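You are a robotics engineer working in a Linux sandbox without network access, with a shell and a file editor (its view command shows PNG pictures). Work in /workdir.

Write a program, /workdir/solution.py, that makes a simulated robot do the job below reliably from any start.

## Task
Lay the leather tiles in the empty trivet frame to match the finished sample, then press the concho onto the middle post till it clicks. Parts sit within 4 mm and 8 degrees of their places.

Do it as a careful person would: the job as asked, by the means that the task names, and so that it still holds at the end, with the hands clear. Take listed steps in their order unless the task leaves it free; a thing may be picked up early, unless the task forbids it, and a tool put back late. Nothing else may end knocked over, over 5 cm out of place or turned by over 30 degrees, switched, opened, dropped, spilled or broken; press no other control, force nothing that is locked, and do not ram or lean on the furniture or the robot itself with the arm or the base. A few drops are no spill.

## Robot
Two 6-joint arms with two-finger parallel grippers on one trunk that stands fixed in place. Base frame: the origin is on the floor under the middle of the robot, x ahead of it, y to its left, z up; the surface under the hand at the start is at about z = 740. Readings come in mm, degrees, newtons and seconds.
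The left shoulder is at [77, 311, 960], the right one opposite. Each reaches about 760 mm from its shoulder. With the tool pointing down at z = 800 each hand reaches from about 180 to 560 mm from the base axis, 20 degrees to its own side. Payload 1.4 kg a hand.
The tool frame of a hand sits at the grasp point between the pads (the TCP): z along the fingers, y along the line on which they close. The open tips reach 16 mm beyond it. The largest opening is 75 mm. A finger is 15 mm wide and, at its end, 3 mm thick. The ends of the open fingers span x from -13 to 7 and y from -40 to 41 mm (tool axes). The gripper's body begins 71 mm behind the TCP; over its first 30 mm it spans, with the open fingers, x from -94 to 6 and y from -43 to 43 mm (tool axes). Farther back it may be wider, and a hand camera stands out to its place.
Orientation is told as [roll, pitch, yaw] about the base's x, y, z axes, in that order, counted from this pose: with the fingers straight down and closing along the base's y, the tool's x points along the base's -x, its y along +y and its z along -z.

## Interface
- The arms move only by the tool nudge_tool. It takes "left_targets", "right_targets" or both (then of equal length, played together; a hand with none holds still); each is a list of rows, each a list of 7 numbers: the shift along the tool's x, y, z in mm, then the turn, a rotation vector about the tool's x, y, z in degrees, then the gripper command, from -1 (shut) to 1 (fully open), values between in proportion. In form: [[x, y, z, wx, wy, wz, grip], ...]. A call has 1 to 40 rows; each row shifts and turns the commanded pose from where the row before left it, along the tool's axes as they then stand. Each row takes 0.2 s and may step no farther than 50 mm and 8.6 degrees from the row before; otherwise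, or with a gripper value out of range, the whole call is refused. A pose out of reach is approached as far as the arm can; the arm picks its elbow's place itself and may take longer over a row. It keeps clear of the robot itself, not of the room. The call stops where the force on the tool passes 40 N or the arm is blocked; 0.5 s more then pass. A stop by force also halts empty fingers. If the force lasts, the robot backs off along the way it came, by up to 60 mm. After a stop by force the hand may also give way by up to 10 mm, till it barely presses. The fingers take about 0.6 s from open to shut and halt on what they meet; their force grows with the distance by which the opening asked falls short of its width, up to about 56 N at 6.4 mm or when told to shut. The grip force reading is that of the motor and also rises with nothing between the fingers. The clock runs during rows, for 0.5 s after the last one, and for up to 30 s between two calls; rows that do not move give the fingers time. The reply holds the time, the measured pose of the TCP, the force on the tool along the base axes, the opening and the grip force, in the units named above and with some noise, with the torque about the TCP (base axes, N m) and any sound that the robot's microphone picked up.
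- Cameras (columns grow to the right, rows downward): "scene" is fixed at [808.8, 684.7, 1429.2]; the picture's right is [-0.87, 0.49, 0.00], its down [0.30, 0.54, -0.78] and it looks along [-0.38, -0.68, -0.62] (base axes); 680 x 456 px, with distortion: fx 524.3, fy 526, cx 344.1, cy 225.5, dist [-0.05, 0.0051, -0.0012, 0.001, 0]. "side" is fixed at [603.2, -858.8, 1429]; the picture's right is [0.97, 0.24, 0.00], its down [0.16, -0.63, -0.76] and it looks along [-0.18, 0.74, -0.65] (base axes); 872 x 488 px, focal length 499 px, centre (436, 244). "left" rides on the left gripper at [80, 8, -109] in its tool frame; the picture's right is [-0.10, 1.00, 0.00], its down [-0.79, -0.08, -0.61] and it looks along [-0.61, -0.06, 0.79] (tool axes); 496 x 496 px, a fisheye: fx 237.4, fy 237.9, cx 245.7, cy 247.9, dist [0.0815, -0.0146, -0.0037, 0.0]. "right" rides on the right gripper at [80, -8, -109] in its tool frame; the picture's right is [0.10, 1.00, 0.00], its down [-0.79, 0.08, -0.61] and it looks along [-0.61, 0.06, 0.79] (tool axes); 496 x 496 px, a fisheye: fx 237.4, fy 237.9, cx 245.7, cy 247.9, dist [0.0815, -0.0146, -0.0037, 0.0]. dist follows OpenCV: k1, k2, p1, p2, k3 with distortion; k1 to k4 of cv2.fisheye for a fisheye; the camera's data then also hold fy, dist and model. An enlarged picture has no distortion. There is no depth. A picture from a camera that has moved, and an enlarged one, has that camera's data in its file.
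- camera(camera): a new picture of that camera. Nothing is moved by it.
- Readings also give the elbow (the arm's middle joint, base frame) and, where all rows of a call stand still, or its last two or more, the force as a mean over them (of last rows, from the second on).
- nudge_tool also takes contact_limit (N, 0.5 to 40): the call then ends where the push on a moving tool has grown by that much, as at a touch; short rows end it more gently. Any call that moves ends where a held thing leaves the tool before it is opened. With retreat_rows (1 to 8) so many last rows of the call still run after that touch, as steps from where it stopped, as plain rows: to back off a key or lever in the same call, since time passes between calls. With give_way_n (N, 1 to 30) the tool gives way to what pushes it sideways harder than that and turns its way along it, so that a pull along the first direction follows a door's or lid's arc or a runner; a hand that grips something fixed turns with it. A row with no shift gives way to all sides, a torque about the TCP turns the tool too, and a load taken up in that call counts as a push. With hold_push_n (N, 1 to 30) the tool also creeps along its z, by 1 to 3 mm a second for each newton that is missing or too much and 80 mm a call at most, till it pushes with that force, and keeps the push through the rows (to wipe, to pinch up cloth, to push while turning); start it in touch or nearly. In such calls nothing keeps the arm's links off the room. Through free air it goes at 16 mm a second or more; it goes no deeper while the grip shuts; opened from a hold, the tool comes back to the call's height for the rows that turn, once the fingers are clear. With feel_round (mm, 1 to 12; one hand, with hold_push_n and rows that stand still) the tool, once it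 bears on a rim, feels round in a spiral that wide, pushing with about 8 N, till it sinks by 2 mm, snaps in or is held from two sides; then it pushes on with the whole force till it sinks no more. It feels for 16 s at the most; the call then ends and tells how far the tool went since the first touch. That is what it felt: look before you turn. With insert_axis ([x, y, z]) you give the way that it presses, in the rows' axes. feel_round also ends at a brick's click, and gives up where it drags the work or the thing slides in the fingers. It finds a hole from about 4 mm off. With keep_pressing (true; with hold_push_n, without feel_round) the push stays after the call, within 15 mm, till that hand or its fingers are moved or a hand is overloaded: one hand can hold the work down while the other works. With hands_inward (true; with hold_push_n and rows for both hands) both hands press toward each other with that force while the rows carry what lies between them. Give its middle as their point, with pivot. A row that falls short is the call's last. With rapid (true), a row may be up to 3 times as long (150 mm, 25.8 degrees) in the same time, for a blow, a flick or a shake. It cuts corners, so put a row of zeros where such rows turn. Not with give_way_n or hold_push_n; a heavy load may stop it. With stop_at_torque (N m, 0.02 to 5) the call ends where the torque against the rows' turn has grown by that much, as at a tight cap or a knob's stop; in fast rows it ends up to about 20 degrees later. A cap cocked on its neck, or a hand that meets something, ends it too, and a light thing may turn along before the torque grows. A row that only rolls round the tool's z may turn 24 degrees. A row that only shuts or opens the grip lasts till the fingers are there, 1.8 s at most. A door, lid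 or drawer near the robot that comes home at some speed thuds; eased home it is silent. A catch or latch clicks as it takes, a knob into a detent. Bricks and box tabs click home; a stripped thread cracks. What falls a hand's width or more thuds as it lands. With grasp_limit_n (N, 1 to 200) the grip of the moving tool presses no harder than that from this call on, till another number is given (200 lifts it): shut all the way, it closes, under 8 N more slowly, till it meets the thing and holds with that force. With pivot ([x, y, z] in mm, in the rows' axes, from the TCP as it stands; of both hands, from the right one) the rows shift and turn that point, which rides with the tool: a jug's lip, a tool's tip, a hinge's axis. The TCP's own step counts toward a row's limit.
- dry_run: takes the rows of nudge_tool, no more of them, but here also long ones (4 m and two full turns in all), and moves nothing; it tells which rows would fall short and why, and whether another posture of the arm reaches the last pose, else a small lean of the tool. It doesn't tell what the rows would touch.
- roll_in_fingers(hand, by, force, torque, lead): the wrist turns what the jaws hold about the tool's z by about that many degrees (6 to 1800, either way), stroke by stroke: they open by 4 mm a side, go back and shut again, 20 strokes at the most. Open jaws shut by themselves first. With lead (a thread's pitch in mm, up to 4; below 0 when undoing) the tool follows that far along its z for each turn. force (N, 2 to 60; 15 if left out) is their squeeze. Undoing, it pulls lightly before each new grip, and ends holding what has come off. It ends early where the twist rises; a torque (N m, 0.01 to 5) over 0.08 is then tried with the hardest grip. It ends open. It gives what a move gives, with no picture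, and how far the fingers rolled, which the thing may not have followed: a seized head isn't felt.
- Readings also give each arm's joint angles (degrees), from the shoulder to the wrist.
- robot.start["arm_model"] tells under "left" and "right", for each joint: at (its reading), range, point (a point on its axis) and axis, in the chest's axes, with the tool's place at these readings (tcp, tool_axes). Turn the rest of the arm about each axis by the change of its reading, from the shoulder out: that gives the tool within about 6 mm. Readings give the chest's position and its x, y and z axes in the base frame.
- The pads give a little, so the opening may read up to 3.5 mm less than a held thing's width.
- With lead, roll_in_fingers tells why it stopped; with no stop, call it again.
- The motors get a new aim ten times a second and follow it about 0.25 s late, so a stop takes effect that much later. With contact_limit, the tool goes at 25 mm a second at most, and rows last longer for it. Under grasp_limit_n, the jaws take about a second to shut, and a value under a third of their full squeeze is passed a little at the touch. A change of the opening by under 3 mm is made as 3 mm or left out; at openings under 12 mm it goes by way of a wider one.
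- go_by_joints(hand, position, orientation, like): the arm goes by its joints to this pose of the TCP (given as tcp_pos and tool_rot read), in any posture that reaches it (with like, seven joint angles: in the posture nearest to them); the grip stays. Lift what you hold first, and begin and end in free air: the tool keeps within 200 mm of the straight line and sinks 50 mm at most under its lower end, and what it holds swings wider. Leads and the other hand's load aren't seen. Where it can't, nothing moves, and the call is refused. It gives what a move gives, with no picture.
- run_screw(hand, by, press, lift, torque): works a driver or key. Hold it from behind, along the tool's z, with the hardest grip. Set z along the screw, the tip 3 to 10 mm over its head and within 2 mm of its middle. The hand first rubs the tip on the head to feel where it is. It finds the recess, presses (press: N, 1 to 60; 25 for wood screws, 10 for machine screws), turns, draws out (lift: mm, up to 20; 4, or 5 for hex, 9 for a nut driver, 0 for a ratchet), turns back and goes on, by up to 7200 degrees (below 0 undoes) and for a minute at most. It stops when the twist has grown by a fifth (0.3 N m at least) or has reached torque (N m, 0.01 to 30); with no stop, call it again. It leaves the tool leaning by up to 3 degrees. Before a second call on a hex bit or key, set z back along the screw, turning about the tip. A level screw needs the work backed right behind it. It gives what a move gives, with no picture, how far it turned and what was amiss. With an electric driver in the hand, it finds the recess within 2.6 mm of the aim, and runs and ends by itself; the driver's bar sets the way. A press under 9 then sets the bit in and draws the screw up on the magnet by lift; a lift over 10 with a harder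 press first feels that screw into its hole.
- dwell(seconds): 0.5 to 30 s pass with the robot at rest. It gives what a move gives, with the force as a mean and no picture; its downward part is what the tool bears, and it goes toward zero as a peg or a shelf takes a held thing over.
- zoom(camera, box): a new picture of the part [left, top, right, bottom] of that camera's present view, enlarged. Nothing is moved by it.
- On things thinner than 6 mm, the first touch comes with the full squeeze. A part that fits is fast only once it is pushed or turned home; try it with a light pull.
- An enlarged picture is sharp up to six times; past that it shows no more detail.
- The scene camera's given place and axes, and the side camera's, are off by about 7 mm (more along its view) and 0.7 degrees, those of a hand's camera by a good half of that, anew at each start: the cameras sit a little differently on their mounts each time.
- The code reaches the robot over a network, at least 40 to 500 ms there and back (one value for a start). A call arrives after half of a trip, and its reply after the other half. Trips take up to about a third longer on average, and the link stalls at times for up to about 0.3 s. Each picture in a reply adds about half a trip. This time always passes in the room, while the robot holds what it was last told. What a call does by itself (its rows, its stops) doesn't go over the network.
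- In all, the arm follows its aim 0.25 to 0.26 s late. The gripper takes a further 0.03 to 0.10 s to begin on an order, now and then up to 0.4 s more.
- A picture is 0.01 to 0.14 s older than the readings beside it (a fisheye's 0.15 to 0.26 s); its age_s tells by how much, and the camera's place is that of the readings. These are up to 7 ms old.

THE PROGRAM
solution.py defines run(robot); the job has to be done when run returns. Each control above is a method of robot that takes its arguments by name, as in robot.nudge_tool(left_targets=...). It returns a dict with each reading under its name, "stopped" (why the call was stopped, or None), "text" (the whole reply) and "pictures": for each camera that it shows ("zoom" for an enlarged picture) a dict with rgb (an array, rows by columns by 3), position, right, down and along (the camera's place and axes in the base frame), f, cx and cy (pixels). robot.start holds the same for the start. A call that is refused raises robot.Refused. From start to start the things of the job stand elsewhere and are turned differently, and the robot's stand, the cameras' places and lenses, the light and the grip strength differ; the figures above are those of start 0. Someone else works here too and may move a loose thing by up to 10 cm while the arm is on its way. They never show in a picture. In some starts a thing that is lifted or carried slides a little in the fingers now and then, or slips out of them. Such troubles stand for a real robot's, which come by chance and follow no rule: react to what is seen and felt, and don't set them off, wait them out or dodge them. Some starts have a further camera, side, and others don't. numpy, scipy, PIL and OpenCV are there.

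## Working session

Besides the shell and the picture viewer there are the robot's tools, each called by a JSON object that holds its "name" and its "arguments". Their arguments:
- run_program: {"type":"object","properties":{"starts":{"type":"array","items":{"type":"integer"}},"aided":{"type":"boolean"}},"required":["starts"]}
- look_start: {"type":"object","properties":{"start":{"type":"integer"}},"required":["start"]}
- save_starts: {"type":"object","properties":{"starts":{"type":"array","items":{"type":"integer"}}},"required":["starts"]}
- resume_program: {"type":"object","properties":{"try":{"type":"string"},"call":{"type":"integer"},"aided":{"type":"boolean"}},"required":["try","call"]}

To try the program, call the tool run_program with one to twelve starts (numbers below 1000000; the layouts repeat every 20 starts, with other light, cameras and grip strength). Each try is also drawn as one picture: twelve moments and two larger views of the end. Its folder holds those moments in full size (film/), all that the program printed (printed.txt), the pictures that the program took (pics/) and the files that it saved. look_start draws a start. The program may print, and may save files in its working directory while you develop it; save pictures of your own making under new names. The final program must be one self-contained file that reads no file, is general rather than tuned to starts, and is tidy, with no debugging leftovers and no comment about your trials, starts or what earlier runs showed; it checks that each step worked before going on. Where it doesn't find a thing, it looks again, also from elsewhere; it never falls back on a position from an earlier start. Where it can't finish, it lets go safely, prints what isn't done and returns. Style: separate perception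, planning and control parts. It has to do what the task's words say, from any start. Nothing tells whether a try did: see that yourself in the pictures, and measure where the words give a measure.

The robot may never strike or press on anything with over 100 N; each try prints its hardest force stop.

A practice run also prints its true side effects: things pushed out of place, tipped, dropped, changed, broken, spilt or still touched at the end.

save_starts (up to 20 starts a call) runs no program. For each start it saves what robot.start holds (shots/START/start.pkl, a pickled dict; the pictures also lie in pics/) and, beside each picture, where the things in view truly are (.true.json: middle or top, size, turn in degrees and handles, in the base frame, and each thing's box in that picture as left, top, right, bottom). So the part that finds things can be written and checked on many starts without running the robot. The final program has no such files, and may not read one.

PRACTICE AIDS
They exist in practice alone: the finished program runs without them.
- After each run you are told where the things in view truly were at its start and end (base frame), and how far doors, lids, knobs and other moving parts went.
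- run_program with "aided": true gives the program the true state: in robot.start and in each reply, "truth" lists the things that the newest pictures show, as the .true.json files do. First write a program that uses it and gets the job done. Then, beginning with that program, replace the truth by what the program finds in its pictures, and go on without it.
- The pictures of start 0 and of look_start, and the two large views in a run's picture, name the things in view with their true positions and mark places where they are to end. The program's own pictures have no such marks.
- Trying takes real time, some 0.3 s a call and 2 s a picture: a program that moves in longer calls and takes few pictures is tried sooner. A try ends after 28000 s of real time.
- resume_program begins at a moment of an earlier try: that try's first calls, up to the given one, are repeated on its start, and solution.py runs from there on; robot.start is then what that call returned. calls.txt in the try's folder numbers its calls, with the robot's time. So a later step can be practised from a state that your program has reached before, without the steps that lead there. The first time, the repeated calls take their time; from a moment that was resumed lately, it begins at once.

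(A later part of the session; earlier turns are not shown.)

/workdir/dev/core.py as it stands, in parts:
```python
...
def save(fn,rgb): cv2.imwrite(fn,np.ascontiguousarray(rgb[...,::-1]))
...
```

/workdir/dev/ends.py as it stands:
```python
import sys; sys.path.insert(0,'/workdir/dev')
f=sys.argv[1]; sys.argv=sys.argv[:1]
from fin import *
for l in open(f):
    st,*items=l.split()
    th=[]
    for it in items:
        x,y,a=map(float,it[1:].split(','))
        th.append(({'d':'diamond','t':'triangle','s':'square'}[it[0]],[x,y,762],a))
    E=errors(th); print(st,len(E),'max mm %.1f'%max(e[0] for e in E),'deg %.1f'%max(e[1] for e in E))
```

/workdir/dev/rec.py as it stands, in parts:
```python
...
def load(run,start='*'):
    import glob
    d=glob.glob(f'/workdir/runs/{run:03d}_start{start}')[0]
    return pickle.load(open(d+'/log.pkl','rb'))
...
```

{"name": "run_program", "arguments": {"starts": [210,211,212,213,214,215,216,217,218,219]}}

```text
start 210: the program ran to its end; ended at 976 s after 654 calls; force stops 0; side effects: none; picture: runs/050_start210/film.png
truly, at the start (base frame, mm): leather diamond tile middle [502.0, 201.0, 754.0], turned -136.0 degrees; leather diamond tile middle [300.0, -290.0, 754.0], turned -82.0 degrees; leather diamond tile middle [385.0, -405.0, 754.0], turned -84.0 degrees; leather diamond tile middle [392.0, 175.0, 754.0], turned -100.0 degrees; leather diamond tile middle [309.0, 168.0, 754.0], turned 169.0 degrees; leather diamond tile middle [470.0, -290.0, 754.0], turned -83.0 degrees; leather diamond tile middle [434.0, 18.0, 754.0], turned -176.0 degrees; leather diamond tile middle [380.0, -307.0, 754.0], turned 154.0 degrees; leather triangle tile middle [347.0, 53.0, 754.0], turned -73.0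 degrees; leather triangle tile middle [557.0, 38.0, 754.0], turned 75.0 degrees; leather triangle tile middle [536.0, -463.0, 754.0], turned 140.0 degrees; leather triangle tile middle [465.0, -405.0, 754.0], turned -4.0 degrees; leather square tile middle [553.0, 113.0, 754.0], turned 77.0 degrees; leather square tile middle [303.0, 270.0, 754.0], turned 178.0 degrees; leather square tile middle [215.0, -290.0, 754.0], turned -45.0 degrees; leather square tile middle [307.0, -459.0, 754.0], turned 20.0 degrees
truly, at the end (base frame, mm): leather diamond tile middle [360.0, -67.0, 762.0], turned 112.0 degrees; leather diamond tile middle [391.0, -67.0, 762.0], turned 67.0 degrees; leather diamond tile middle [392.0, -143.0, 762.0], turned -68.0 degrees; leather diamond tile middle [337.0, -88.0, 762.0], turned -22.0 degrees; leather diamond tile middle [337.0, -121.0, 762.0], turned -157.0 degrees; leather diamond tile middle [359.0, -143.0, 762.0], turned -112.0 degrees; leather diamond tile middle [414.0, -89.0, 762.0], turned -157.0 degrees; leather diamond tile middle [413.0, -120.0, 762.0], turned 158.0 degrees; leather triangle tile middle [375.0, -166.0, 762.0], turned -91.0 degrees; leather triangle tile middle [375.0, -43.0, 762.0], turned 90.0 degrees; leather triangle tile middle [436.0, -105.0, 762.0], turned 0.0 degrees; leather triangle tile middle [314.0, -105.0, 762.0], turned -179.0 degrees; leather square tile middle [429.0, -51.0, 762.0], turned 135.0 degrees; leather square tile middle [321.0, -50.0, 762.0], turned -135.0 degrees; leather square tile middle [321.0, -158.0, 762.0], turned 46.0 degrees; leather square tile middle [430.0, -159.0, 762.0], turned -135.0 degrees
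the diamond has moved; trying again
The concho has clicked home.
Done.

start 211: the program ran to its end; ended at 1340 s after 803 calls; force stops 0; side effects: none; picture: runs/050_start211/film.png
truly, at the start (base frame, mm): leather diamond tile middle [548.0, 156.0, 754.0], turned -76.0 degrees; leather diamond tile middle [446.0, -282.0, 754.0], turned -127.0 degrees; leather diamond tile middle [368.0, -223.0, 754.0], turned 111.0 degrees; leather diamond tile middle [381.0, 331.0, 754.0], turned -72.0 degrees; leather diamond tile middle [283.0, 394.0, 754.0], turned 39.0 degrees; leather diamond tile middle [460.0, -173.0, 754.0], turned 178.0 degrees; leather diamond tile middle [559.0, 300.0, 754.0], turned 88.0 degrees; leather diamond tile middle [281.0, -309.0, 754.0], turned 130.0 degrees; leather triangle tile middle [468.0, 370.0, 754.0], turned 129.0 degrees; leather triangle tile middle [470.0, 178.0, 754.0], turned 78.0 degrees; leather triangle tile middle [472.0, -389.0, 754.0], turned -109.0 degrees; leather triangle tile middle [561.0, -346.0, 754.0], turned 168.0 degrees; leather square tile middle [474.0, 265.0, 754.0], turned -29.0 degrees; leather square tile middle [258.0, 146.0, 754.0], turned -76.0 degrees; leather square tile middle [215.0, -190.0, 754.0], turned -45.0 degrees; leather square tile middle [354.0, -397.0, 754.0], turned 1.0 degrees
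truly, at the end (base frame, mm): leather diamond tile middle [359.0, 34.0, 762.0], turned -68.0 degrees; leather diamond tile middle [358.0, -41.0, 762.0], turned -112.0 degrees; leather diamond tile middle [389.0, -41.0, 762.0], turned 114.0 degrees; leather diamond tile middle [390.0, 35.0, 762.0], turned -113.0 degrees; leather diamond tile middle [336.0, -20.0, 762.0], turned -157.0 degrees; leather diamond tile middle [335.0, 12.0, 762.0], turned 157.0 degrees; leather diamond tile middle [413.0, 11.0, 762.0], turned 22.0 degrees; leather diamond tile middle [413.0, -20.0, 762.0], turned -23.0 degrees; leather triangle tile middle [374.0, 58.0, 762.0], turned 89.0 degrees; leather triangle tile middle [435.0, -4.0, 762.0], turned 0.0 degrees; leather triangle tile middle [372.0, -66.0, 762.0], turned -90.0 degrees; leather triangle tile middle [313.0, -4.0, 762.0], turned 179.0 degrees; leather square tile middle [320.0, 50.0, 762.0], turned 45.0 degrees; leather square tile middle [428.0, 49.0, 762.0], turned 135.0 degrees; leather square tile middle [320.0, -58.0, 762.0], turned 46.0 degrees; leather square tile middle [427.0, -58.0, 762.0], turned -135.0 degrees
the diamond has moved; trying again
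the tile does not get between its neighbours; trying again
the tile does not get between its neighbours; trying again
The concho has clicked home.
Done.

start 212: the program ran to its end; ended at 953 s after 615 calls; force stops 0; side effects: none; picture: runs/050_start212/film.png
truly, at the start (base frame, mm): leather diamond tile middle [278.0, 441.0, 754.0], turned 92.0 degrees; leather diamond tile middle [300.0, -140.0, 754.0], turned -82.0 degrees; leather diamond tile middle [319.0, -247.0, 754.0], turned 48.0 degrees; leather diamond tile middle [323.0, 341.0, 754.0], turned 77.0 degrees; leather diamond tile middle [357.0, 242.0, 754.0], turned 79.0 degrees; leather diamond tile middle [450.0, -139.0, 754.0], turned -45.0 degrees; leather diamond tile middle [460.0, 195.0, 754.0], turned -84.0 degrees; leather diamond tile middle [215.0, -255.0, 754.0], turned -84.0 degrees; leather triangle tile middle [561.0, 346.0, 754.0], turned -84.0 degrees; leather triangle tile middle [539.0, 260.0, 754.0], turned -59.0 degrees; leather triangle tile middle [444.0, -243.0, 754.0], turned 105.0 degrees; leather triangle tile middle [439.0, -329.0, 754.0], turned -168.0 degrees; leather square tile middle [398.0, 333.0, 754.0], turned 174.0 degrees; leather square tile middle [285.0, 224.0, 754.0], turned 170.0 degrees; leather square tile middle [215.0, -140.0, 754.0], turned -45.0 degrees; leather square tile middle [313.0, -352.0, 754.0], turned -49.0 degrees
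truly, at the end (base frame, mm): leather diamond tile middle [337.0, 30.0, 762.0], turned 22.0 degrees; leather diamond tile middle [358.0, 7.0, 762.0], turned -113.0 degrees; leather diamond tile middle [391.0, 5.0, 762.0], turned 112.0 degrees; leather diamond tile middle [390.0, 83.0, 762.0], turned 67.0 degrees; leather diamond tile middle [359.0, 83.0, 762.0], turned -67.0 degrees; leather diamond tile middle [413.0, 29.0, 762.0], turned -23.0 degrees; leather diamond tile middle [414.0, 61.0, 762.0], turned 22.0 degrees; leather diamond tile middle [337.0, 61.0, 762.0], turned 157.0 degrees; leather triangle tile middle [314.0, 45.0, 762.0], turned 180.0 degrees; leather triangle tile middle [375.0, -16.0, 762.0], turned -90.0 degrees; leather triangle tile middle [376.0, 107.0, 762.0], turned 90.0 degrees; leather triangle tile middle [437.0, 47.0, 762.0], turned 0.0 degrees; leather square tile middle [322.0, 99.0, 762.0], turned 135.0 degrees; leather square tile middle [428.0, 99.0, 762.0], turned 135.0 degrees; leather square tile middle [320.0, -8.0, 762.0], turned -45.0 degrees; leather square tile middle [430.0, -9.0, 762.0], turned 135.0 degrees
The concho has clicked home.
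Done.

start 213: the program ran to its end; ended at 929 s after 627 calls; force stops 0; side effects: none; picture: runs/050_start213/film.png
truly, at the start (base frame, mm): leather diamond tile middle [300.0, 180.0, 754.0], turned -87.0 degrees; leather diamond tile middle [300.0, -190.0, 754.0], turned -82.0 degrees; leather diamond tile middle [450.0, -395.0, 754.0], turned -126.0 degrees; leather diamond tile middle [402.0, 350.0, 754.0], turned 36.0 degrees; leather diamond tile middle [233.0, 324.0, 754.0], turned -93.0 degrees; leather diamond tile middle [470.0, -190.0, 754.0], turned -83.0 degrees; leather diamond tile middle [520.0, 153.0, 754.0], turned -14.0 degrees; leather diamond tile middle [215.0, -305.0, 754.0], turned -84.0 degrees; leather triangle tile middle [313.0, 288.0, 754.0], turned 142.0 degrees; leather triangle tile middle [390.0, 143.0, 754.0], turned 109.0 degrees; leather triangle tile middle [393.0, -253.0, 754.0], turned -80.0 degrees; leather triangle tile middle [298.0, -398.0, 754.0], turned -177.0 degrees; leather square tile middle [510.0, 282.0, 754.0], turned 53.0 degrees; leather square tile middle [215.0, 180.0, 754.0], turned -46.0 degrees; leather square tile middle [215.0, -190.0, 754.0], turned -45.0 degrees; leather square tile middle [300.0, -305.0, 754.0], turned -44.0 degrees
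truly, at the end (base frame, mm): leather diamond tile middle [337.0, -21.0, 762.0], turned -157.0 degrees; leather diamond tile middle [414.0, -20.0, 762.0], turned 158.0 degrees; leather diamond tile middle [390.0, -42.0, 762.0], turned -66.0 degrees; leather diamond tile middle [391.0, 34.0, 762.0], turned 68.0 degrees; leather diamond tile middle [413.0, 12.0, 762.0], turned -158.0 degrees; leather diamond tile middle [338.0, 10.0, 762.0], turned -22.0 degrees; leather diamond tile middle [359.0, 35.0, 762.0], turned -67.0 degrees; leather diamond tile middle [358.0, -43.0, 762.0], turned 67.0 degrees; leather triangle tile middle [375.0, 56.0, 762.0], turned 90.0 degrees; leather triangle tile middle [437.0, -5.0, 762.0], turned 0.0 degrees; leather triangle tile middle [375.0, -66.0, 762.0], turned -90.0 degrees; leather triangle tile middle [314.0, -5.0, 762.0], turned 180.0 degrees; leather square tile middle [430.0, 49.0, 762.0], turned 45.0 degrees; leather square tile middle [321.0, 50.0, 762.0], turned 135.0 degrees; leather square tile middle [321.0, -60.0, 762.0], turned 45.0 degrees; leather square tile middle [431.0, -57.0, 762.0], turned 135.0 degrees
the left hand stopped: stopped in row 10 (left hand): the held thing left the tool; the commanded pose is now the measured one; trying again
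The concho has clicked home.
Done.

start 214: the program ran to its end; ended at 1222 s after 670 calls; force stops 0; side effects: none; picture: runs/050_start214/film.png
truly, at the start (base frame, mm): leather diamond tile middle [266.0, 482.0, 754.0], turned 171.0 degrees; leather diamond tile middle [300.0, -90.0, 754.0], turned -82.0 degrees; leather diamond tile middle [249.0, -302.0, 754.0], turned -97.0 degrees; leather diamond tile middle [385.0, 395.0, 754.0], turned -95.0 degrees; leather diamond tile middle [378.0, 295.0, 754.0], turned -26.0 degrees; leather diamond tile middle [535.0, -255.0, 754.0], turned 48.0 degrees; leather diamond tile middle [277.0, 377.0, 754.0], turned -148.0 degrees; leather diamond tile middle [215.0, -205.0, 754.0], turned -84.0 degrees; leather triangle tile middle [478.0, 424.0, 754.0], turned -27.0 degrees; leather triangle tile middle [398.0, 218.0, 754.0], turned -86.0 degrees; leather triangle tile middle [456.0, -110.0, 754.0], turned -8.0 degrees; leather triangle tile middle [338.0, -296.0, 754.0], turned -15.0 degrees; leather square tile middle [547.0, 378.0, 754.0], turned -1.0 degrees; leather square tile middle [262.0, 250.0, 754.0], turned -37.0 degrees; leather square tile middle [215.0, -90.0, 754.0], turned -45.0 degrees; leather square tile middle [365.0, -197.0, 754.0], turned 111.0 degrees
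truly, at the end (base frame, mm): leather diamond tile middle [336.0, 79.0, 762.0], turned -158.0 degrees; leather diamond tile middle [392.0, 134.0, 762.0], turned 67.0 degrees; leather diamond tile middle [390.0, 58.0, 762.0], turned -67.0 degrees; leather diamond tile middle [413.0, 79.0, 762.0], turned 157.0 degrees; leather diamond tile middle [360.0, 134.0, 762.0], turned -67.0 degrees; leather diamond tile middle [359.0, 57.0, 762.0], turned 68.0 degrees; leather diamond tile middle [413.0, 111.0, 762.0], turned -158.0 degrees; leather diamond tile middle [337.0, 111.0, 762.0], turned 158.0 degrees; leather triangle tile middle [313.0, 94.0, 762.0], turned -180.0 degrees; leather triangle tile middle [376.0, 33.0, 762.0], turned -90.0 degrees; leather triangle tile middle [375.0, 156.0, 762.0], turned 90.0 degrees; leather triangle tile middle [436.0, 96.0, 762.0], turned 0.0 degrees; leather square tile middle [430.0, 40.0, 762.0], turned 45.0 degrees; leather square tile middle [430.0, 149.0, 762.0], turned -45.0 degrees; leather square tile middle [320.0, 149.0, 762.0], turned -135.0 degrees; leather square tile middle [321.0, 40.0, 762.0], turned 45.0 degrees
The concho has clicked home.
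Done.

start 215: the program ran to its end; ended at 1057 s after 661 calls; force stops 0; side effects: none; picture: runs/050_start215/film.png
truly, at the start (base frame, mm): leather diamond tile middle [314.0, 197.0, 754.0], turned 44.0 degrees; leather diamond tile middle [296.0, -40.0, 754.0], turned 89.0 degrees; leather diamond tile middle [356.0, -354.0, 754.0], turned -61.0 degrees; leather diamond tile middle [431.0, 448.0, 754.0], turned -142.0 degrees; leather diamond tile middle [265.0, 345.0, 754.0], turned -94.0 degrees; leather diamond tile middle [508.0, -264.0, 754.0], turned 36.0 degrees; leather diamond tile middle [611.0, 205.0, 754.0], turned 166.0 degrees; leather diamond tile middle [357.0, -133.0, 754.0], turned -80.0 degrees; leather triangle tile middle [503.0, 338.0, 754.0], turned -22.0 degrees; leather triangle tile middle [395.0, 222.0, 754.0], turned 161.0 degrees; leather triangle tile middle [429.0, -120.0, 754.0], turned -98.0 degrees; leather triangle tile middle [526.0, -354.0, 754.0], turned 166.0 degrees; leather square tile middle [532.0, 434.0, 754.0], turned -152.0 degrees; leather square tile middle [416.0, 342.0, 754.0], turned -80.0 degrees; leather square tile middle [265.0, -140.0, 754.0], turned -45.0 degrees; leather square tile middle [350.0, -255.0, 754.0], turned -44.0 degrees
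truly, at the end (base frame, mm): leather diamond tile middle [408.0, 84.0, 762.0], turned -67.0 degrees; leather diamond tile middle [441.0, 83.0, 762.0], turned -113.0 degrees; leather diamond tile middle [441.0, 7.0, 762.0], turned 113.0 degrees; leather diamond tile middle [463.0, 30.0, 762.0], turned 158.0 degrees; leather diamond tile middle [387.0, 30.0, 762.0], turned 23.0 degrees; leather diamond tile middle [410.0, 7.0, 762.0], turned 67.0 degrees; leather diamond tile middle [463.0, 62.0, 762.0], turned -158.0 degrees; leather diamond tile middle [388.0, 61.0, 762.0], turned 158.0 degrees; leather triangle tile middle [487.0, 44.0, 762.0], turned 0.0 degrees; leather triangle tile middle [424.0, 107.0, 762.0], turned 90.0 degrees; leather triangle tile middle [424.0, -16.0, 762.0], turned -90.0 degrees; leather triangle tile middle [364.0, 45.0, 762.0], turned 180.0 degrees; leather square tile middle [371.0, 98.0, 762.0], turned 45.0 degrees; leather square tile middle [480.0, 99.0, 762.0], turned -135.0 degrees; leather square tile middle [479.0, -8.0, 762.0], turned -135.0 degrees; leather square tile middle [371.0, -8.0, 762.0], turned 45.0 degrees
the right hand stopped: stopped in row 16 (right hand): the held thing left the tool; the commanded pose is now the measured one; trying again
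the left hand stopped: stopped in row 16 (left hand): the held thing left the tool; the commanded pose is now the measured one; trying again
the square has moved; trying again
The concho has clicked home.
Done.

start 216: the program ran to its end; ended at 999 s after 646 calls; force stops 0; side effects: none; picture: runs/050_start216/film.png
truly, at the start (base frame, mm): leather diamond tile middle [519.0, 336.0, 754.0], turned -29.0 degrees; leather diamond tile middle [350.0, -240.0, 754.0], turned -82.0 degrees; leather diamond tile middle [427.0, -221.0, 754.0], turned -175.0 degrees; leather diamond tile middle [315.0, 343.0, 754.0], turned 2.0 degrees; leather diamond tile middle [342.0, 187.0, 754.0], turned -90.0 degrees; leather diamond tile middle [520.0, -240.0, 754.0], turned -83.0 degrees; leather diamond tile middle [605.0, 117.0, 754.0], turned -122.0 degrees; leather diamond tile middle [265.0, -355.0, 754.0], turned -84.0 degrees; leather triangle tile middle [438.0, 344.0, 754.0], turned -3.0 degrees; leather triangle tile middle [476.0, 146.0, 754.0], turned -66.0 degrees; leather triangle tile middle [469.0, -445.0, 754.0], turned 133.0 degrees; leather triangle tile middle [518.0, -340.0, 754.0], turned 143.0 degrees; leather square tile middle [437.0, 227.0, 754.0], turned -94.0 degrees; leather square tile middle [316.0, 86.0, 754.0], turned 173.0 degrees; leather square tile middle [265.0, -240.0, 754.0], turned -45.0 degrees; leather square tile middle [349.0, -381.0, 754.0], turned -110.0 degrees
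truly, at the end (base frame, mm): leather diamond tile middle [409.0, -17.0, 762.0], turned -67.0 degrees; leather diamond tile middle [462.0, -69.0, 762.0], turned 157.0 degrees; leather diamond tile middle [440.0, -92.0, 762.0], turned 113.0 degrees; leather diamond tile middle [441.0, -17.0, 762.0], turned -112.0 degrees; leather diamond tile middle [386.0, -71.0, 762.0], turned 23.0 degrees; leather diamond tile middle [387.0, -39.0, 762.0], turned 158.0 degrees; leather diamond tile middle [464.0, -38.0, 762.0], turned -158.0 degrees; leather diamond tile middle [408.0, -92.0, 762.0], turned 68.0 degrees; leather triangle tile middle [425.0, 7.0, 762.0], turned 90.0 degrees; leather triangle tile middle [425.0, -116.0, 762.0], turned -90.0 degrees; leather triangle tile middle [487.0, -53.0, 762.0], turned 0.0 degrees; leather triangle tile middle [364.0, -55.0, 762.0], turned -180.0 degrees; leather square tile middle [372.0, 0.0, 762.0], turned -135.0 degrees; leather square tile middle [479.0, 0.0, 762.0], turned -135.0 degrees; leather square tile middle [370.0, -109.0, 762.0], turned -44.0 degrees; leather square tile middle [479.0, -108.0, 762.0], turned 45.0 degrees
The concho has clicked home.
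Done.

start 217: the program ran to its end; ended at 966 s after 599 calls; force stops 0; side effects: none; picture: runs/050_start217/film.png
truly, at the start (base frame, mm): leather diamond tile middle [312.0, 284.0, 754.0], turned -20.0 degrees; leather diamond tile middle [526.0, -280.0, 754.0], turned 179.0 degrees; leather diamond tile middle [385.0, -255.0, 754.0], turned -84.0 degrees; leather diamond tile middle [347.0, 418.0, 754.0], turned -125.0 degrees; leather diamond tile middle [229.0, 347.0, 754.0], turned 94.0 degrees; leather diamond tile middle [470.0, -140.0, 754.0], turned -83.0 degrees; leather diamond tile middle [409.0, 229.0, 754.0], turned 140.0 degrees; leather diamond tile middle [254.0, -266.0, 754.0], turned -173.0 degrees; leather triangle tile middle [453.0, 381.0, 754.0], turned -122.0 degrees; leather triangle tile middle [556.0, 388.0, 754.0], turned -97.0 degrees; leather triangle tile middle [406.0, -143.0, 754.0], turned -147.0 degrees; leather triangle tile middle [419.0, -344.0, 754.0], turned 52.0 degrees; leather square tile middle [547.0, 229.0, 754.0], turned 8.0 degrees; leather square tile middle [215.0, 230.0, 754.0], turned -46.0 degrees; leather square tile middle [215.0, -140.0, 754.0], turned -45.0 degrees; leather square tile middle [331.0, -351.0, 754.0], turned -114.0 degrees
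truly, at the end (base frame, mm): leather diamond tile middle [358.0, 84.0, 762.0], turned -67.0 degrees; leather diamond tile middle [413.0, 30.0, 762.0], turned -22.0 degrees; leather diamond tile middle [390.0, 7.0, 762.0], turned 113.0 degrees; leather diamond tile middle [391.0, 84.0, 762.0], turned -112.0 degrees; leather diamond tile middle [336.0, 30.0, 762.0], turned -157.0 degrees; leather diamond tile middle [358.0, 8.0, 762.0], turned 68.0 degrees; leather diamond tile middle [414.0, 62.0, 762.0], turned -158.0 degrees; leather diamond tile middle [335.0, 62.0, 762.0], turned 157.0 degrees; leather triangle tile middle [314.0, 45.0, 762.0], turned -180.0 degrees; leather triangle tile middle [375.0, -16.0, 762.0], turned -92.0 degrees; leather triangle tile middle [436.0, 46.0, 762.0], turned 0.0 degrees; leather triangle tile middle [376.0, 107.0, 762.0], turned 90.0 degrees; leather square tile middle [429.0, 99.0, 762.0], turned -135.0 degrees; leather square tile middle [320.0, 100.0, 762.0], turned -135.0 degrees; leather square tile middle [321.0, -10.0, 762.0], turned -45.0 degrees; leather square tile middle [429.0, -8.0, 762.0], turned -45.0 degrees
The concho has clicked home.
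Done.

start 218: the program ran to its end; ended at 938 s after 616 calls; force stops 0; side effects: none; picture: runs/050_start218/film.png
truly, at the start (base frame, mm): leather diamond tile middle [373.0, 147.0, 754.0], turned 54.0 degrees; leather diamond tile middle [323.0, -403.0, 754.0], turned 146.0 degrees; leather diamond tile middle [575.0, -385.0, 754.0], turned 48.0 degrees; leather diamond tile middle [597.0, 259.0, 754.0], turned -95.0 degrees; leather diamond tile middle [294.0, 330.0, 754.0], turned -74.0 degrees; leather diamond tile middle [455.0, -136.0, 754.0], turned 0.0 degrees; leather diamond tile middle [563.0, 161.0, 754.0], turned -40.0 degrees; leather diamond tile middle [265.0, -305.0, 754.0], turned -84.0 degrees; leather triangle tile middle [369.0, 344.0, 754.0], turned -95.0 degrees; leather triangle tile middle [427.0, 231.0, 754.0], turned -15.0 degrees; leather triangle tile middle [473.0, -387.0, 754.0], turned -8.0 degrees; leather triangle tile middle [386.0, -320.0, 754.0], turned 146.0 degrees; leather square tile middle [451.0, 379.0, 754.0], turned -21.0 degrees; leather square tile middle [265.0, 180.0, 754.0], turned -46.0 degrees; leather square tile middle [331.0, -198.0, 754.0], turned -73.0 degrees; leather square tile middle [427.0, -229.0, 754.0], turned 24.0 degrees
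truly, at the end (base frame, mm): leather diamond tile middle [386.0, -20.0, 762.0], turned -158.0 degrees; leather diamond tile middle [406.0, -44.0, 762.0], turned -113.0 degrees; leather diamond tile middle [439.0, -43.0, 762.0], turned -68.0 degrees; leather diamond tile middle [440.0, 33.0, 762.0], turned 67.0 degrees; leather diamond tile middle [462.0, 10.0, 762.0], turned -158.0 degrees; leather diamond tile middle [386.0, 11.0, 762.0], turned 157.0 degrees; leather diamond tile middle [408.0, 34.0, 762.0], turned -68.0 degrees; leather diamond tile middle [461.0, -21.0, 762.0], turned -23.0 degrees; leather triangle tile middle [423.0, -65.0, 762.0], turned -90.0 degrees; leather triangle tile middle [424.0, 56.0, 762.0], turned 90.0 degrees; leather triangle tile middle [486.0, -4.0, 762.0], turned 0.0 degrees; leather triangle tile middle [362.0, -5.0, 762.0], turned 180.0 degrees; leather square tile middle [478.0, 49.0, 762.0], turned -135.0 degrees; leather square tile middle [370.0, 48.0, 762.0], turned -45.0 degrees; leather square tile middle [368.0, -59.0, 762.0], turned 45.0 degrees; leather square tile middle [477.0, -59.0, 762.0], turned 44.0 degrees
The concho has clicked home.
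Done.

start 219: the program ran to its end; ended at 1001 s after 584 calls; force stops 0; side effects: none; picture: runs/050_start219/film.png
truly, at the start (base frame, mm): leather diamond tile middle [308.0, 340.0, 754.0], turned 69.0 degrees; leather diamond tile middle [323.0, -343.0, 754.0], turned -86.0 degrees; leather diamond tile middle [566.0, -397.0, 754.0], turned -154.0 degrees; leather diamond tile middle [510.0, 113.0, 754.0], turned 45.0 degrees; leather diamond tile middle [433.0, 329.0, 754.0], turned 168.0 degrees; leather diamond tile middle [520.0, -240.0, 754.0], turned -83.0 degrees; leather diamond tile middle [602.0, 109.0, 754.0], turned -86.0 degrees; leather diamond tile middle [265.0, -355.0, 754.0], turned -84.0 degrees; leather triangle tile middle [350.0, 162.0, 754.0], turned 89.0 degrees; leather triangle tile middle [616.0, 241.0, 754.0], turned -17.0 degrees; leather triangle tile middle [453.0, -234.0, 754.0], turned -34.0 degrees; leather triangle tile middle [357.0, -440.0, 754.0], turned 13.0 degrees; leather square tile middle [546.0, 207.0, 754.0], turned -99.0 degrees; leather square tile middle [265.0, 130.0, 754.0], turned -46.0 degrees; leather square tile middle [265.0, -240.0, 754.0], turned -45.0 degrees; leather square tile middle [440.0, -348.0, 754.0], turned 174.0 degrees
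truly, at the end (base frame, mm): leather diamond tile middle [410.0, -17.0, 762.0], turned -68.0 degrees; leather diamond tile middle [387.0, -40.0, 762.0], turned 158.0 degrees; leather diamond tile middle [462.0, -39.0, 762.0], turned -157.0 degrees; leather diamond tile middle [441.0, -16.0, 762.0], turned -112.0 degrees; leather diamond tile middle [387.0, -71.0, 762.0], turned -157.0 degrees; leather diamond tile middle [408.0, -93.0, 762.0], turned 68.0 degrees; leather diamond tile middle [440.0, -93.0, 762.0], turned -67.0 degrees; leather diamond tile middle [463.0, -71.0, 762.0], turned 158.0 degrees; leather triangle tile middle [487.0, -54.0, 762.0], turned 0.0 degrees; leather triangle tile middle [425.0, 6.0, 762.0], turned 90.0 degrees; leather triangle tile middle [425.0, -117.0, 762.0], turned -91.0 degrees; leather triangle tile middle [364.0, -55.0, 762.0], turned 180.0 degrees; leather square tile middle [480.0, -2.0, 762.0], turned 135.0 degrees; leather square tile middle [371.0, -2.0, 762.0], turned 45.0 degrees; leather square tile middle [479.0, -109.0, 762.0], turned -45.0 degrees; leather square tile middle [370.0, -109.0, 762.0], turned -45.0 degrees
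The concho has clicked home.
Done.
```

```bash
cd /workdir && cat > tmp/ends050.txt <<'E'
210 d360,-67,112 d391,-67,67 d392,-143,-68 d337,-88,-22 d337,-121,-157 d359,-143,-112 d414,-89,-157 d413,-120,158 t375,-166,-91 t375,-43,90 t436,-105,0 t314,-105,-179 s429,-51,135 s321,-50,-135 s321,-158,46 s430,-159,-135
211 d359,34,-68 d358,-41,-112 d389,-41,114 d390,35,-113 d336,-20,-157 d335,12,157 d413,11,22 d413,-20,-23 t374,58,89 t435,-4,0 t372,-66,-90 t313,-4,179 s320,50,45 s428,49,135 s320,-58,46 s427,-58,-135
212 d337,30,22 d358,7,-113 d391,5,112 d390,83,67 d359,83,-67 d413,29,-23 d414,61,22 d337,61,157 t314,45,180 t375,-16,-90 t376,107,90 t437,47,0 s322,99,135 s428,99,135 s320,-8,-45 s430,-9,135
213 d337,-21,-157 d414,-20,158 d390,-42,-66 d391,34,68 d413,12,-158 d338,10,-22 d359,35,-67 d358,-43,67 t375,56,90 t437,-5,0 t375,-66,-90 t314,-5,180 s430,49,45 s321,50,135 s321,-60,45 s431,-57,135
214 d336,79,-158 d392,134,67 d390,58,-67 d413,79,157 d360,134,-67 d359,57,68 d413,111,-158 d337,111,158 t313,94,-180 t376,33,-90 t375,156,90 t436,96,0 s430,40,45 s430,149,-45 s320,149,-135 s321,40,45
215 d408,84,-67 d441,83,-113 d441,7,113 d463,30,158 d387,30,23 d410,7,67 d463,62,-158 d388,61,158 t487,44,0 t424,107,90 t424,-16,-90 t364,45,180 s371,98,45 s480,99,-135 s479,-8,-135 s371,-8,45
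216 d409,-17,-67 d462,-69,157 d440,-92,113 d441,-17,-112 d386,-71,23 d387,-39,158 d464,-38,-158 d408,-92,68 t425,7,90 t425,-116,-90 t487,-53,0 t364,-55,-180 s372,0,-135 s479,0,-135 s370,-109,-44 s479,-108,45
217 d358,84,-67 d413,30,-22 d390,7,113 d391,84,-112 d336,30,-157 d358,8,68 d414,62,-158 d335,62,157 t314,45,-180 t375,-16,-92 t436,46,0 t376,107,90 s429,99,-135 s320,100,-135 s321,-10,-45 s429,-8,-45
218 d386,-20,-158 d406,-44,-113 d439,-43,-68 d440,33,67 d462,10,-158 d386,11,157 d408,34,-68 d461,-21,-23 t423,-65,-90 t424,56,90 t486,-4,0 t362,-5,180 s478,49,-135 s370,48,-45 s368,-59,45 s477,-59,44
219 d410,-17,-68 d387,-40,158 d462,-39,-157 d441,-16,-112 d387,-71,-157 d408,-93,68 d440,-93,-67 d463,-71,158 t487,-54,0 t425,6,90 t425,-117,-91 t364,-55,180 s480,-2,135 s371,-2,45 s479,-109,-45 s370,-109,-45
E
python dev/ends.py tmp/ends050.txt
cat > dev/lastpics.py <<'E'
"""Each try's last picture of the trivet, beside the last film frame's trivet and sample seen from above."""
import sys,glob,json
import numpy as np, cv2
from PIL import Image,ImageDraw
ds=sorted(glob.glob(f'/workdir/runs/{int(sys.argv[1]):03d}_start*'))
ends={l.split()[0]:np.mean([[float(v) for v in it[1:].split(',')[:2]] for it in l.split()[1:]],0) for l in open(sys.argv[2])}
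W=240
im=Image.new('RGB',(W*6,W*((len(ds)+1)//2)))
for i,d in enumerate(ds):
    p=sorted(glob.glob(d+'/pics/*_zoom.png'),key=lambda s:int(s.split('/')[-1].split('_')[0]))[-1]
    a=Image.open(p).convert('RGB').resize((W,W),Image.LANCZOS); ImageDraw.Draw(a).text((4,4),d[-3:],fill=(0,0,0))
    f=np.array(Image.open(sorted(glob.glob(d+'/film/*.png'))[-1]).convert('RGB'))
    c=json.load(open(d+'/pics/000_scene.json')); s=f.shape[1]/Image.open(d+'/pics/000_scene.png').size[0]
    cx,cy=ends[d[-3:]]
    X,Y=np.meshgrid(cx-130+np.arange(2*W)*1.05,cy+126-np.arange(W)*1.05)
    P=(np.dstack([X,Y,X*0+775])-c['position'])@np.array([c['right'],c['down'],c['along']]).T
    u=(c['cx']+c['f']*P[...,0]/P[...,2])*s; v=(c['cy']+c['f']*P[...,1]/P[...,2])*s
    b=Image.fromarray(cv2.remap(f,u.astype('f4'),v.astype('f4'),cv2.INTER_CUBIC))
    im.paste(a,(W*3*(i%2),W*(i//2))); im.paste(b,(W*3*(i%2)+W,W*(i//2)))
im.save('/workdir/tmp/a.png')
E
python dev/lastpics.py 50 tmp/ends050.txt; cmp solution.py runs/050_start219/solution.py && echo same file
```

```text
210 16 max mm 1.4 deg 1.0
211 16 max mm 3.1 deg 1.5
212 16 max mm 2.0 deg 0.5
213 16 max mm 2.9 deg 1.5
214 16 max mm 1.7 deg 0.5
215 16 max mm 1.4 deg 0.5
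216 16 max mm 2.4 deg 1.0
217 16 max mm 1.9 deg 2.0
218 16 max mm 3.1 deg 1.0
219 16 max mm 1.5 deg 1.0
same file
```

View /workdir/tmp/a.png

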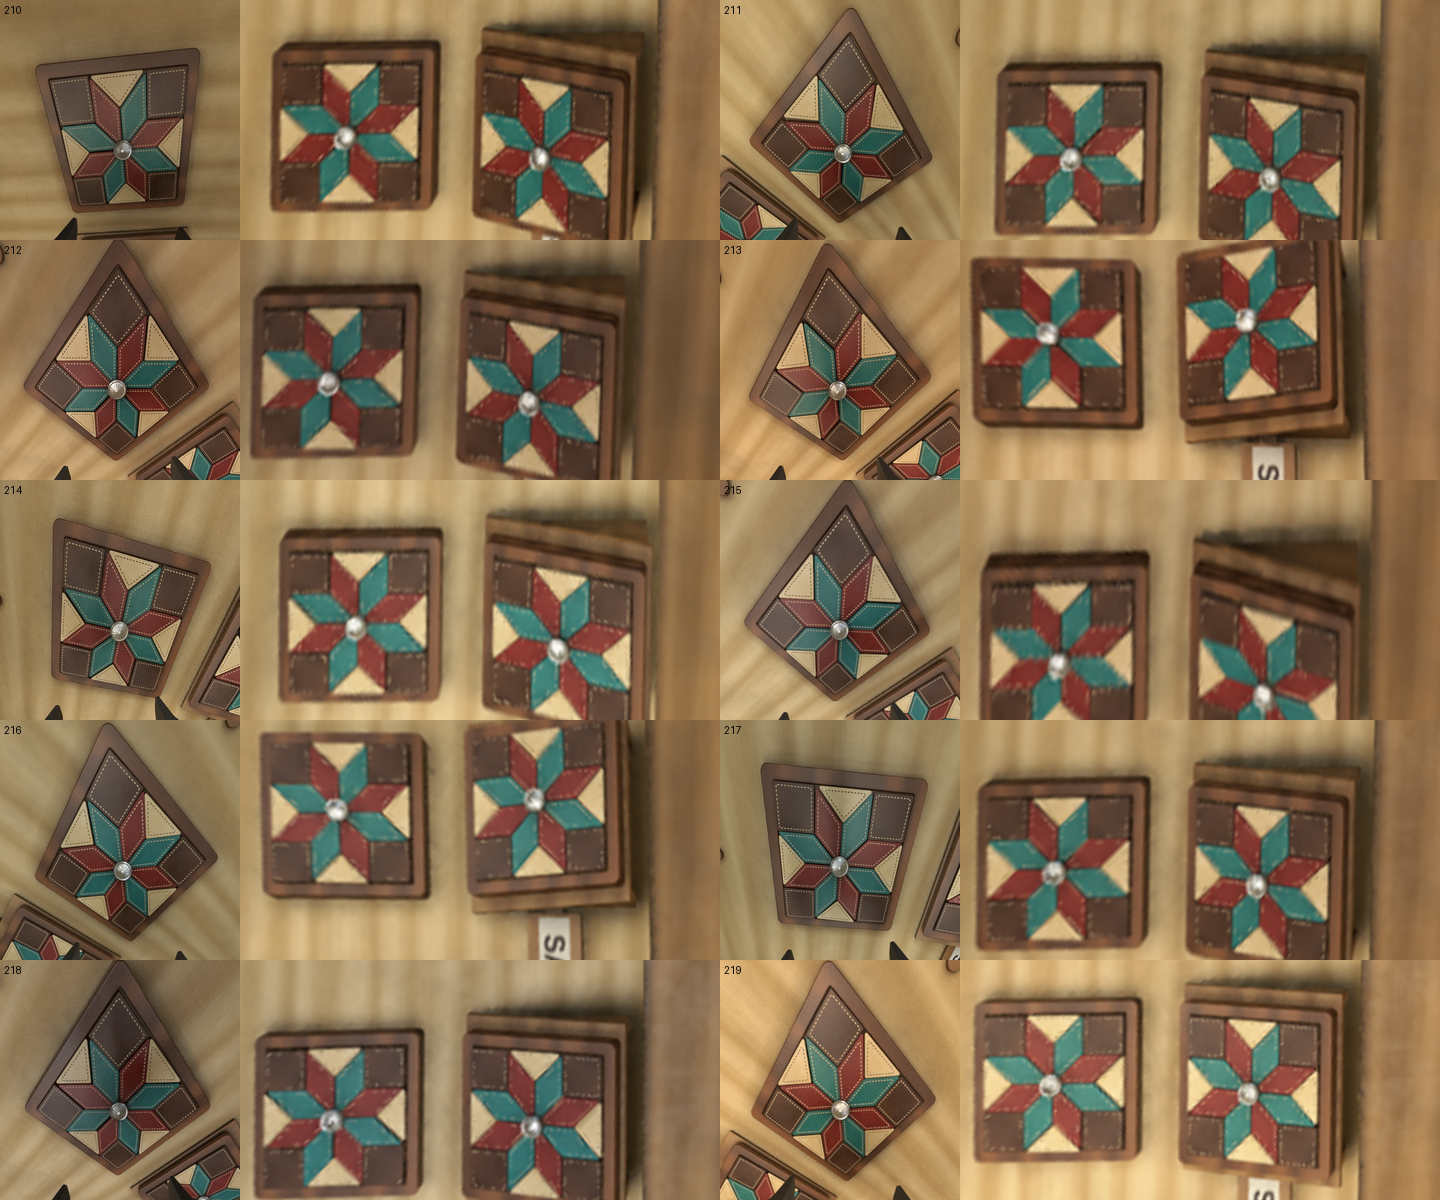

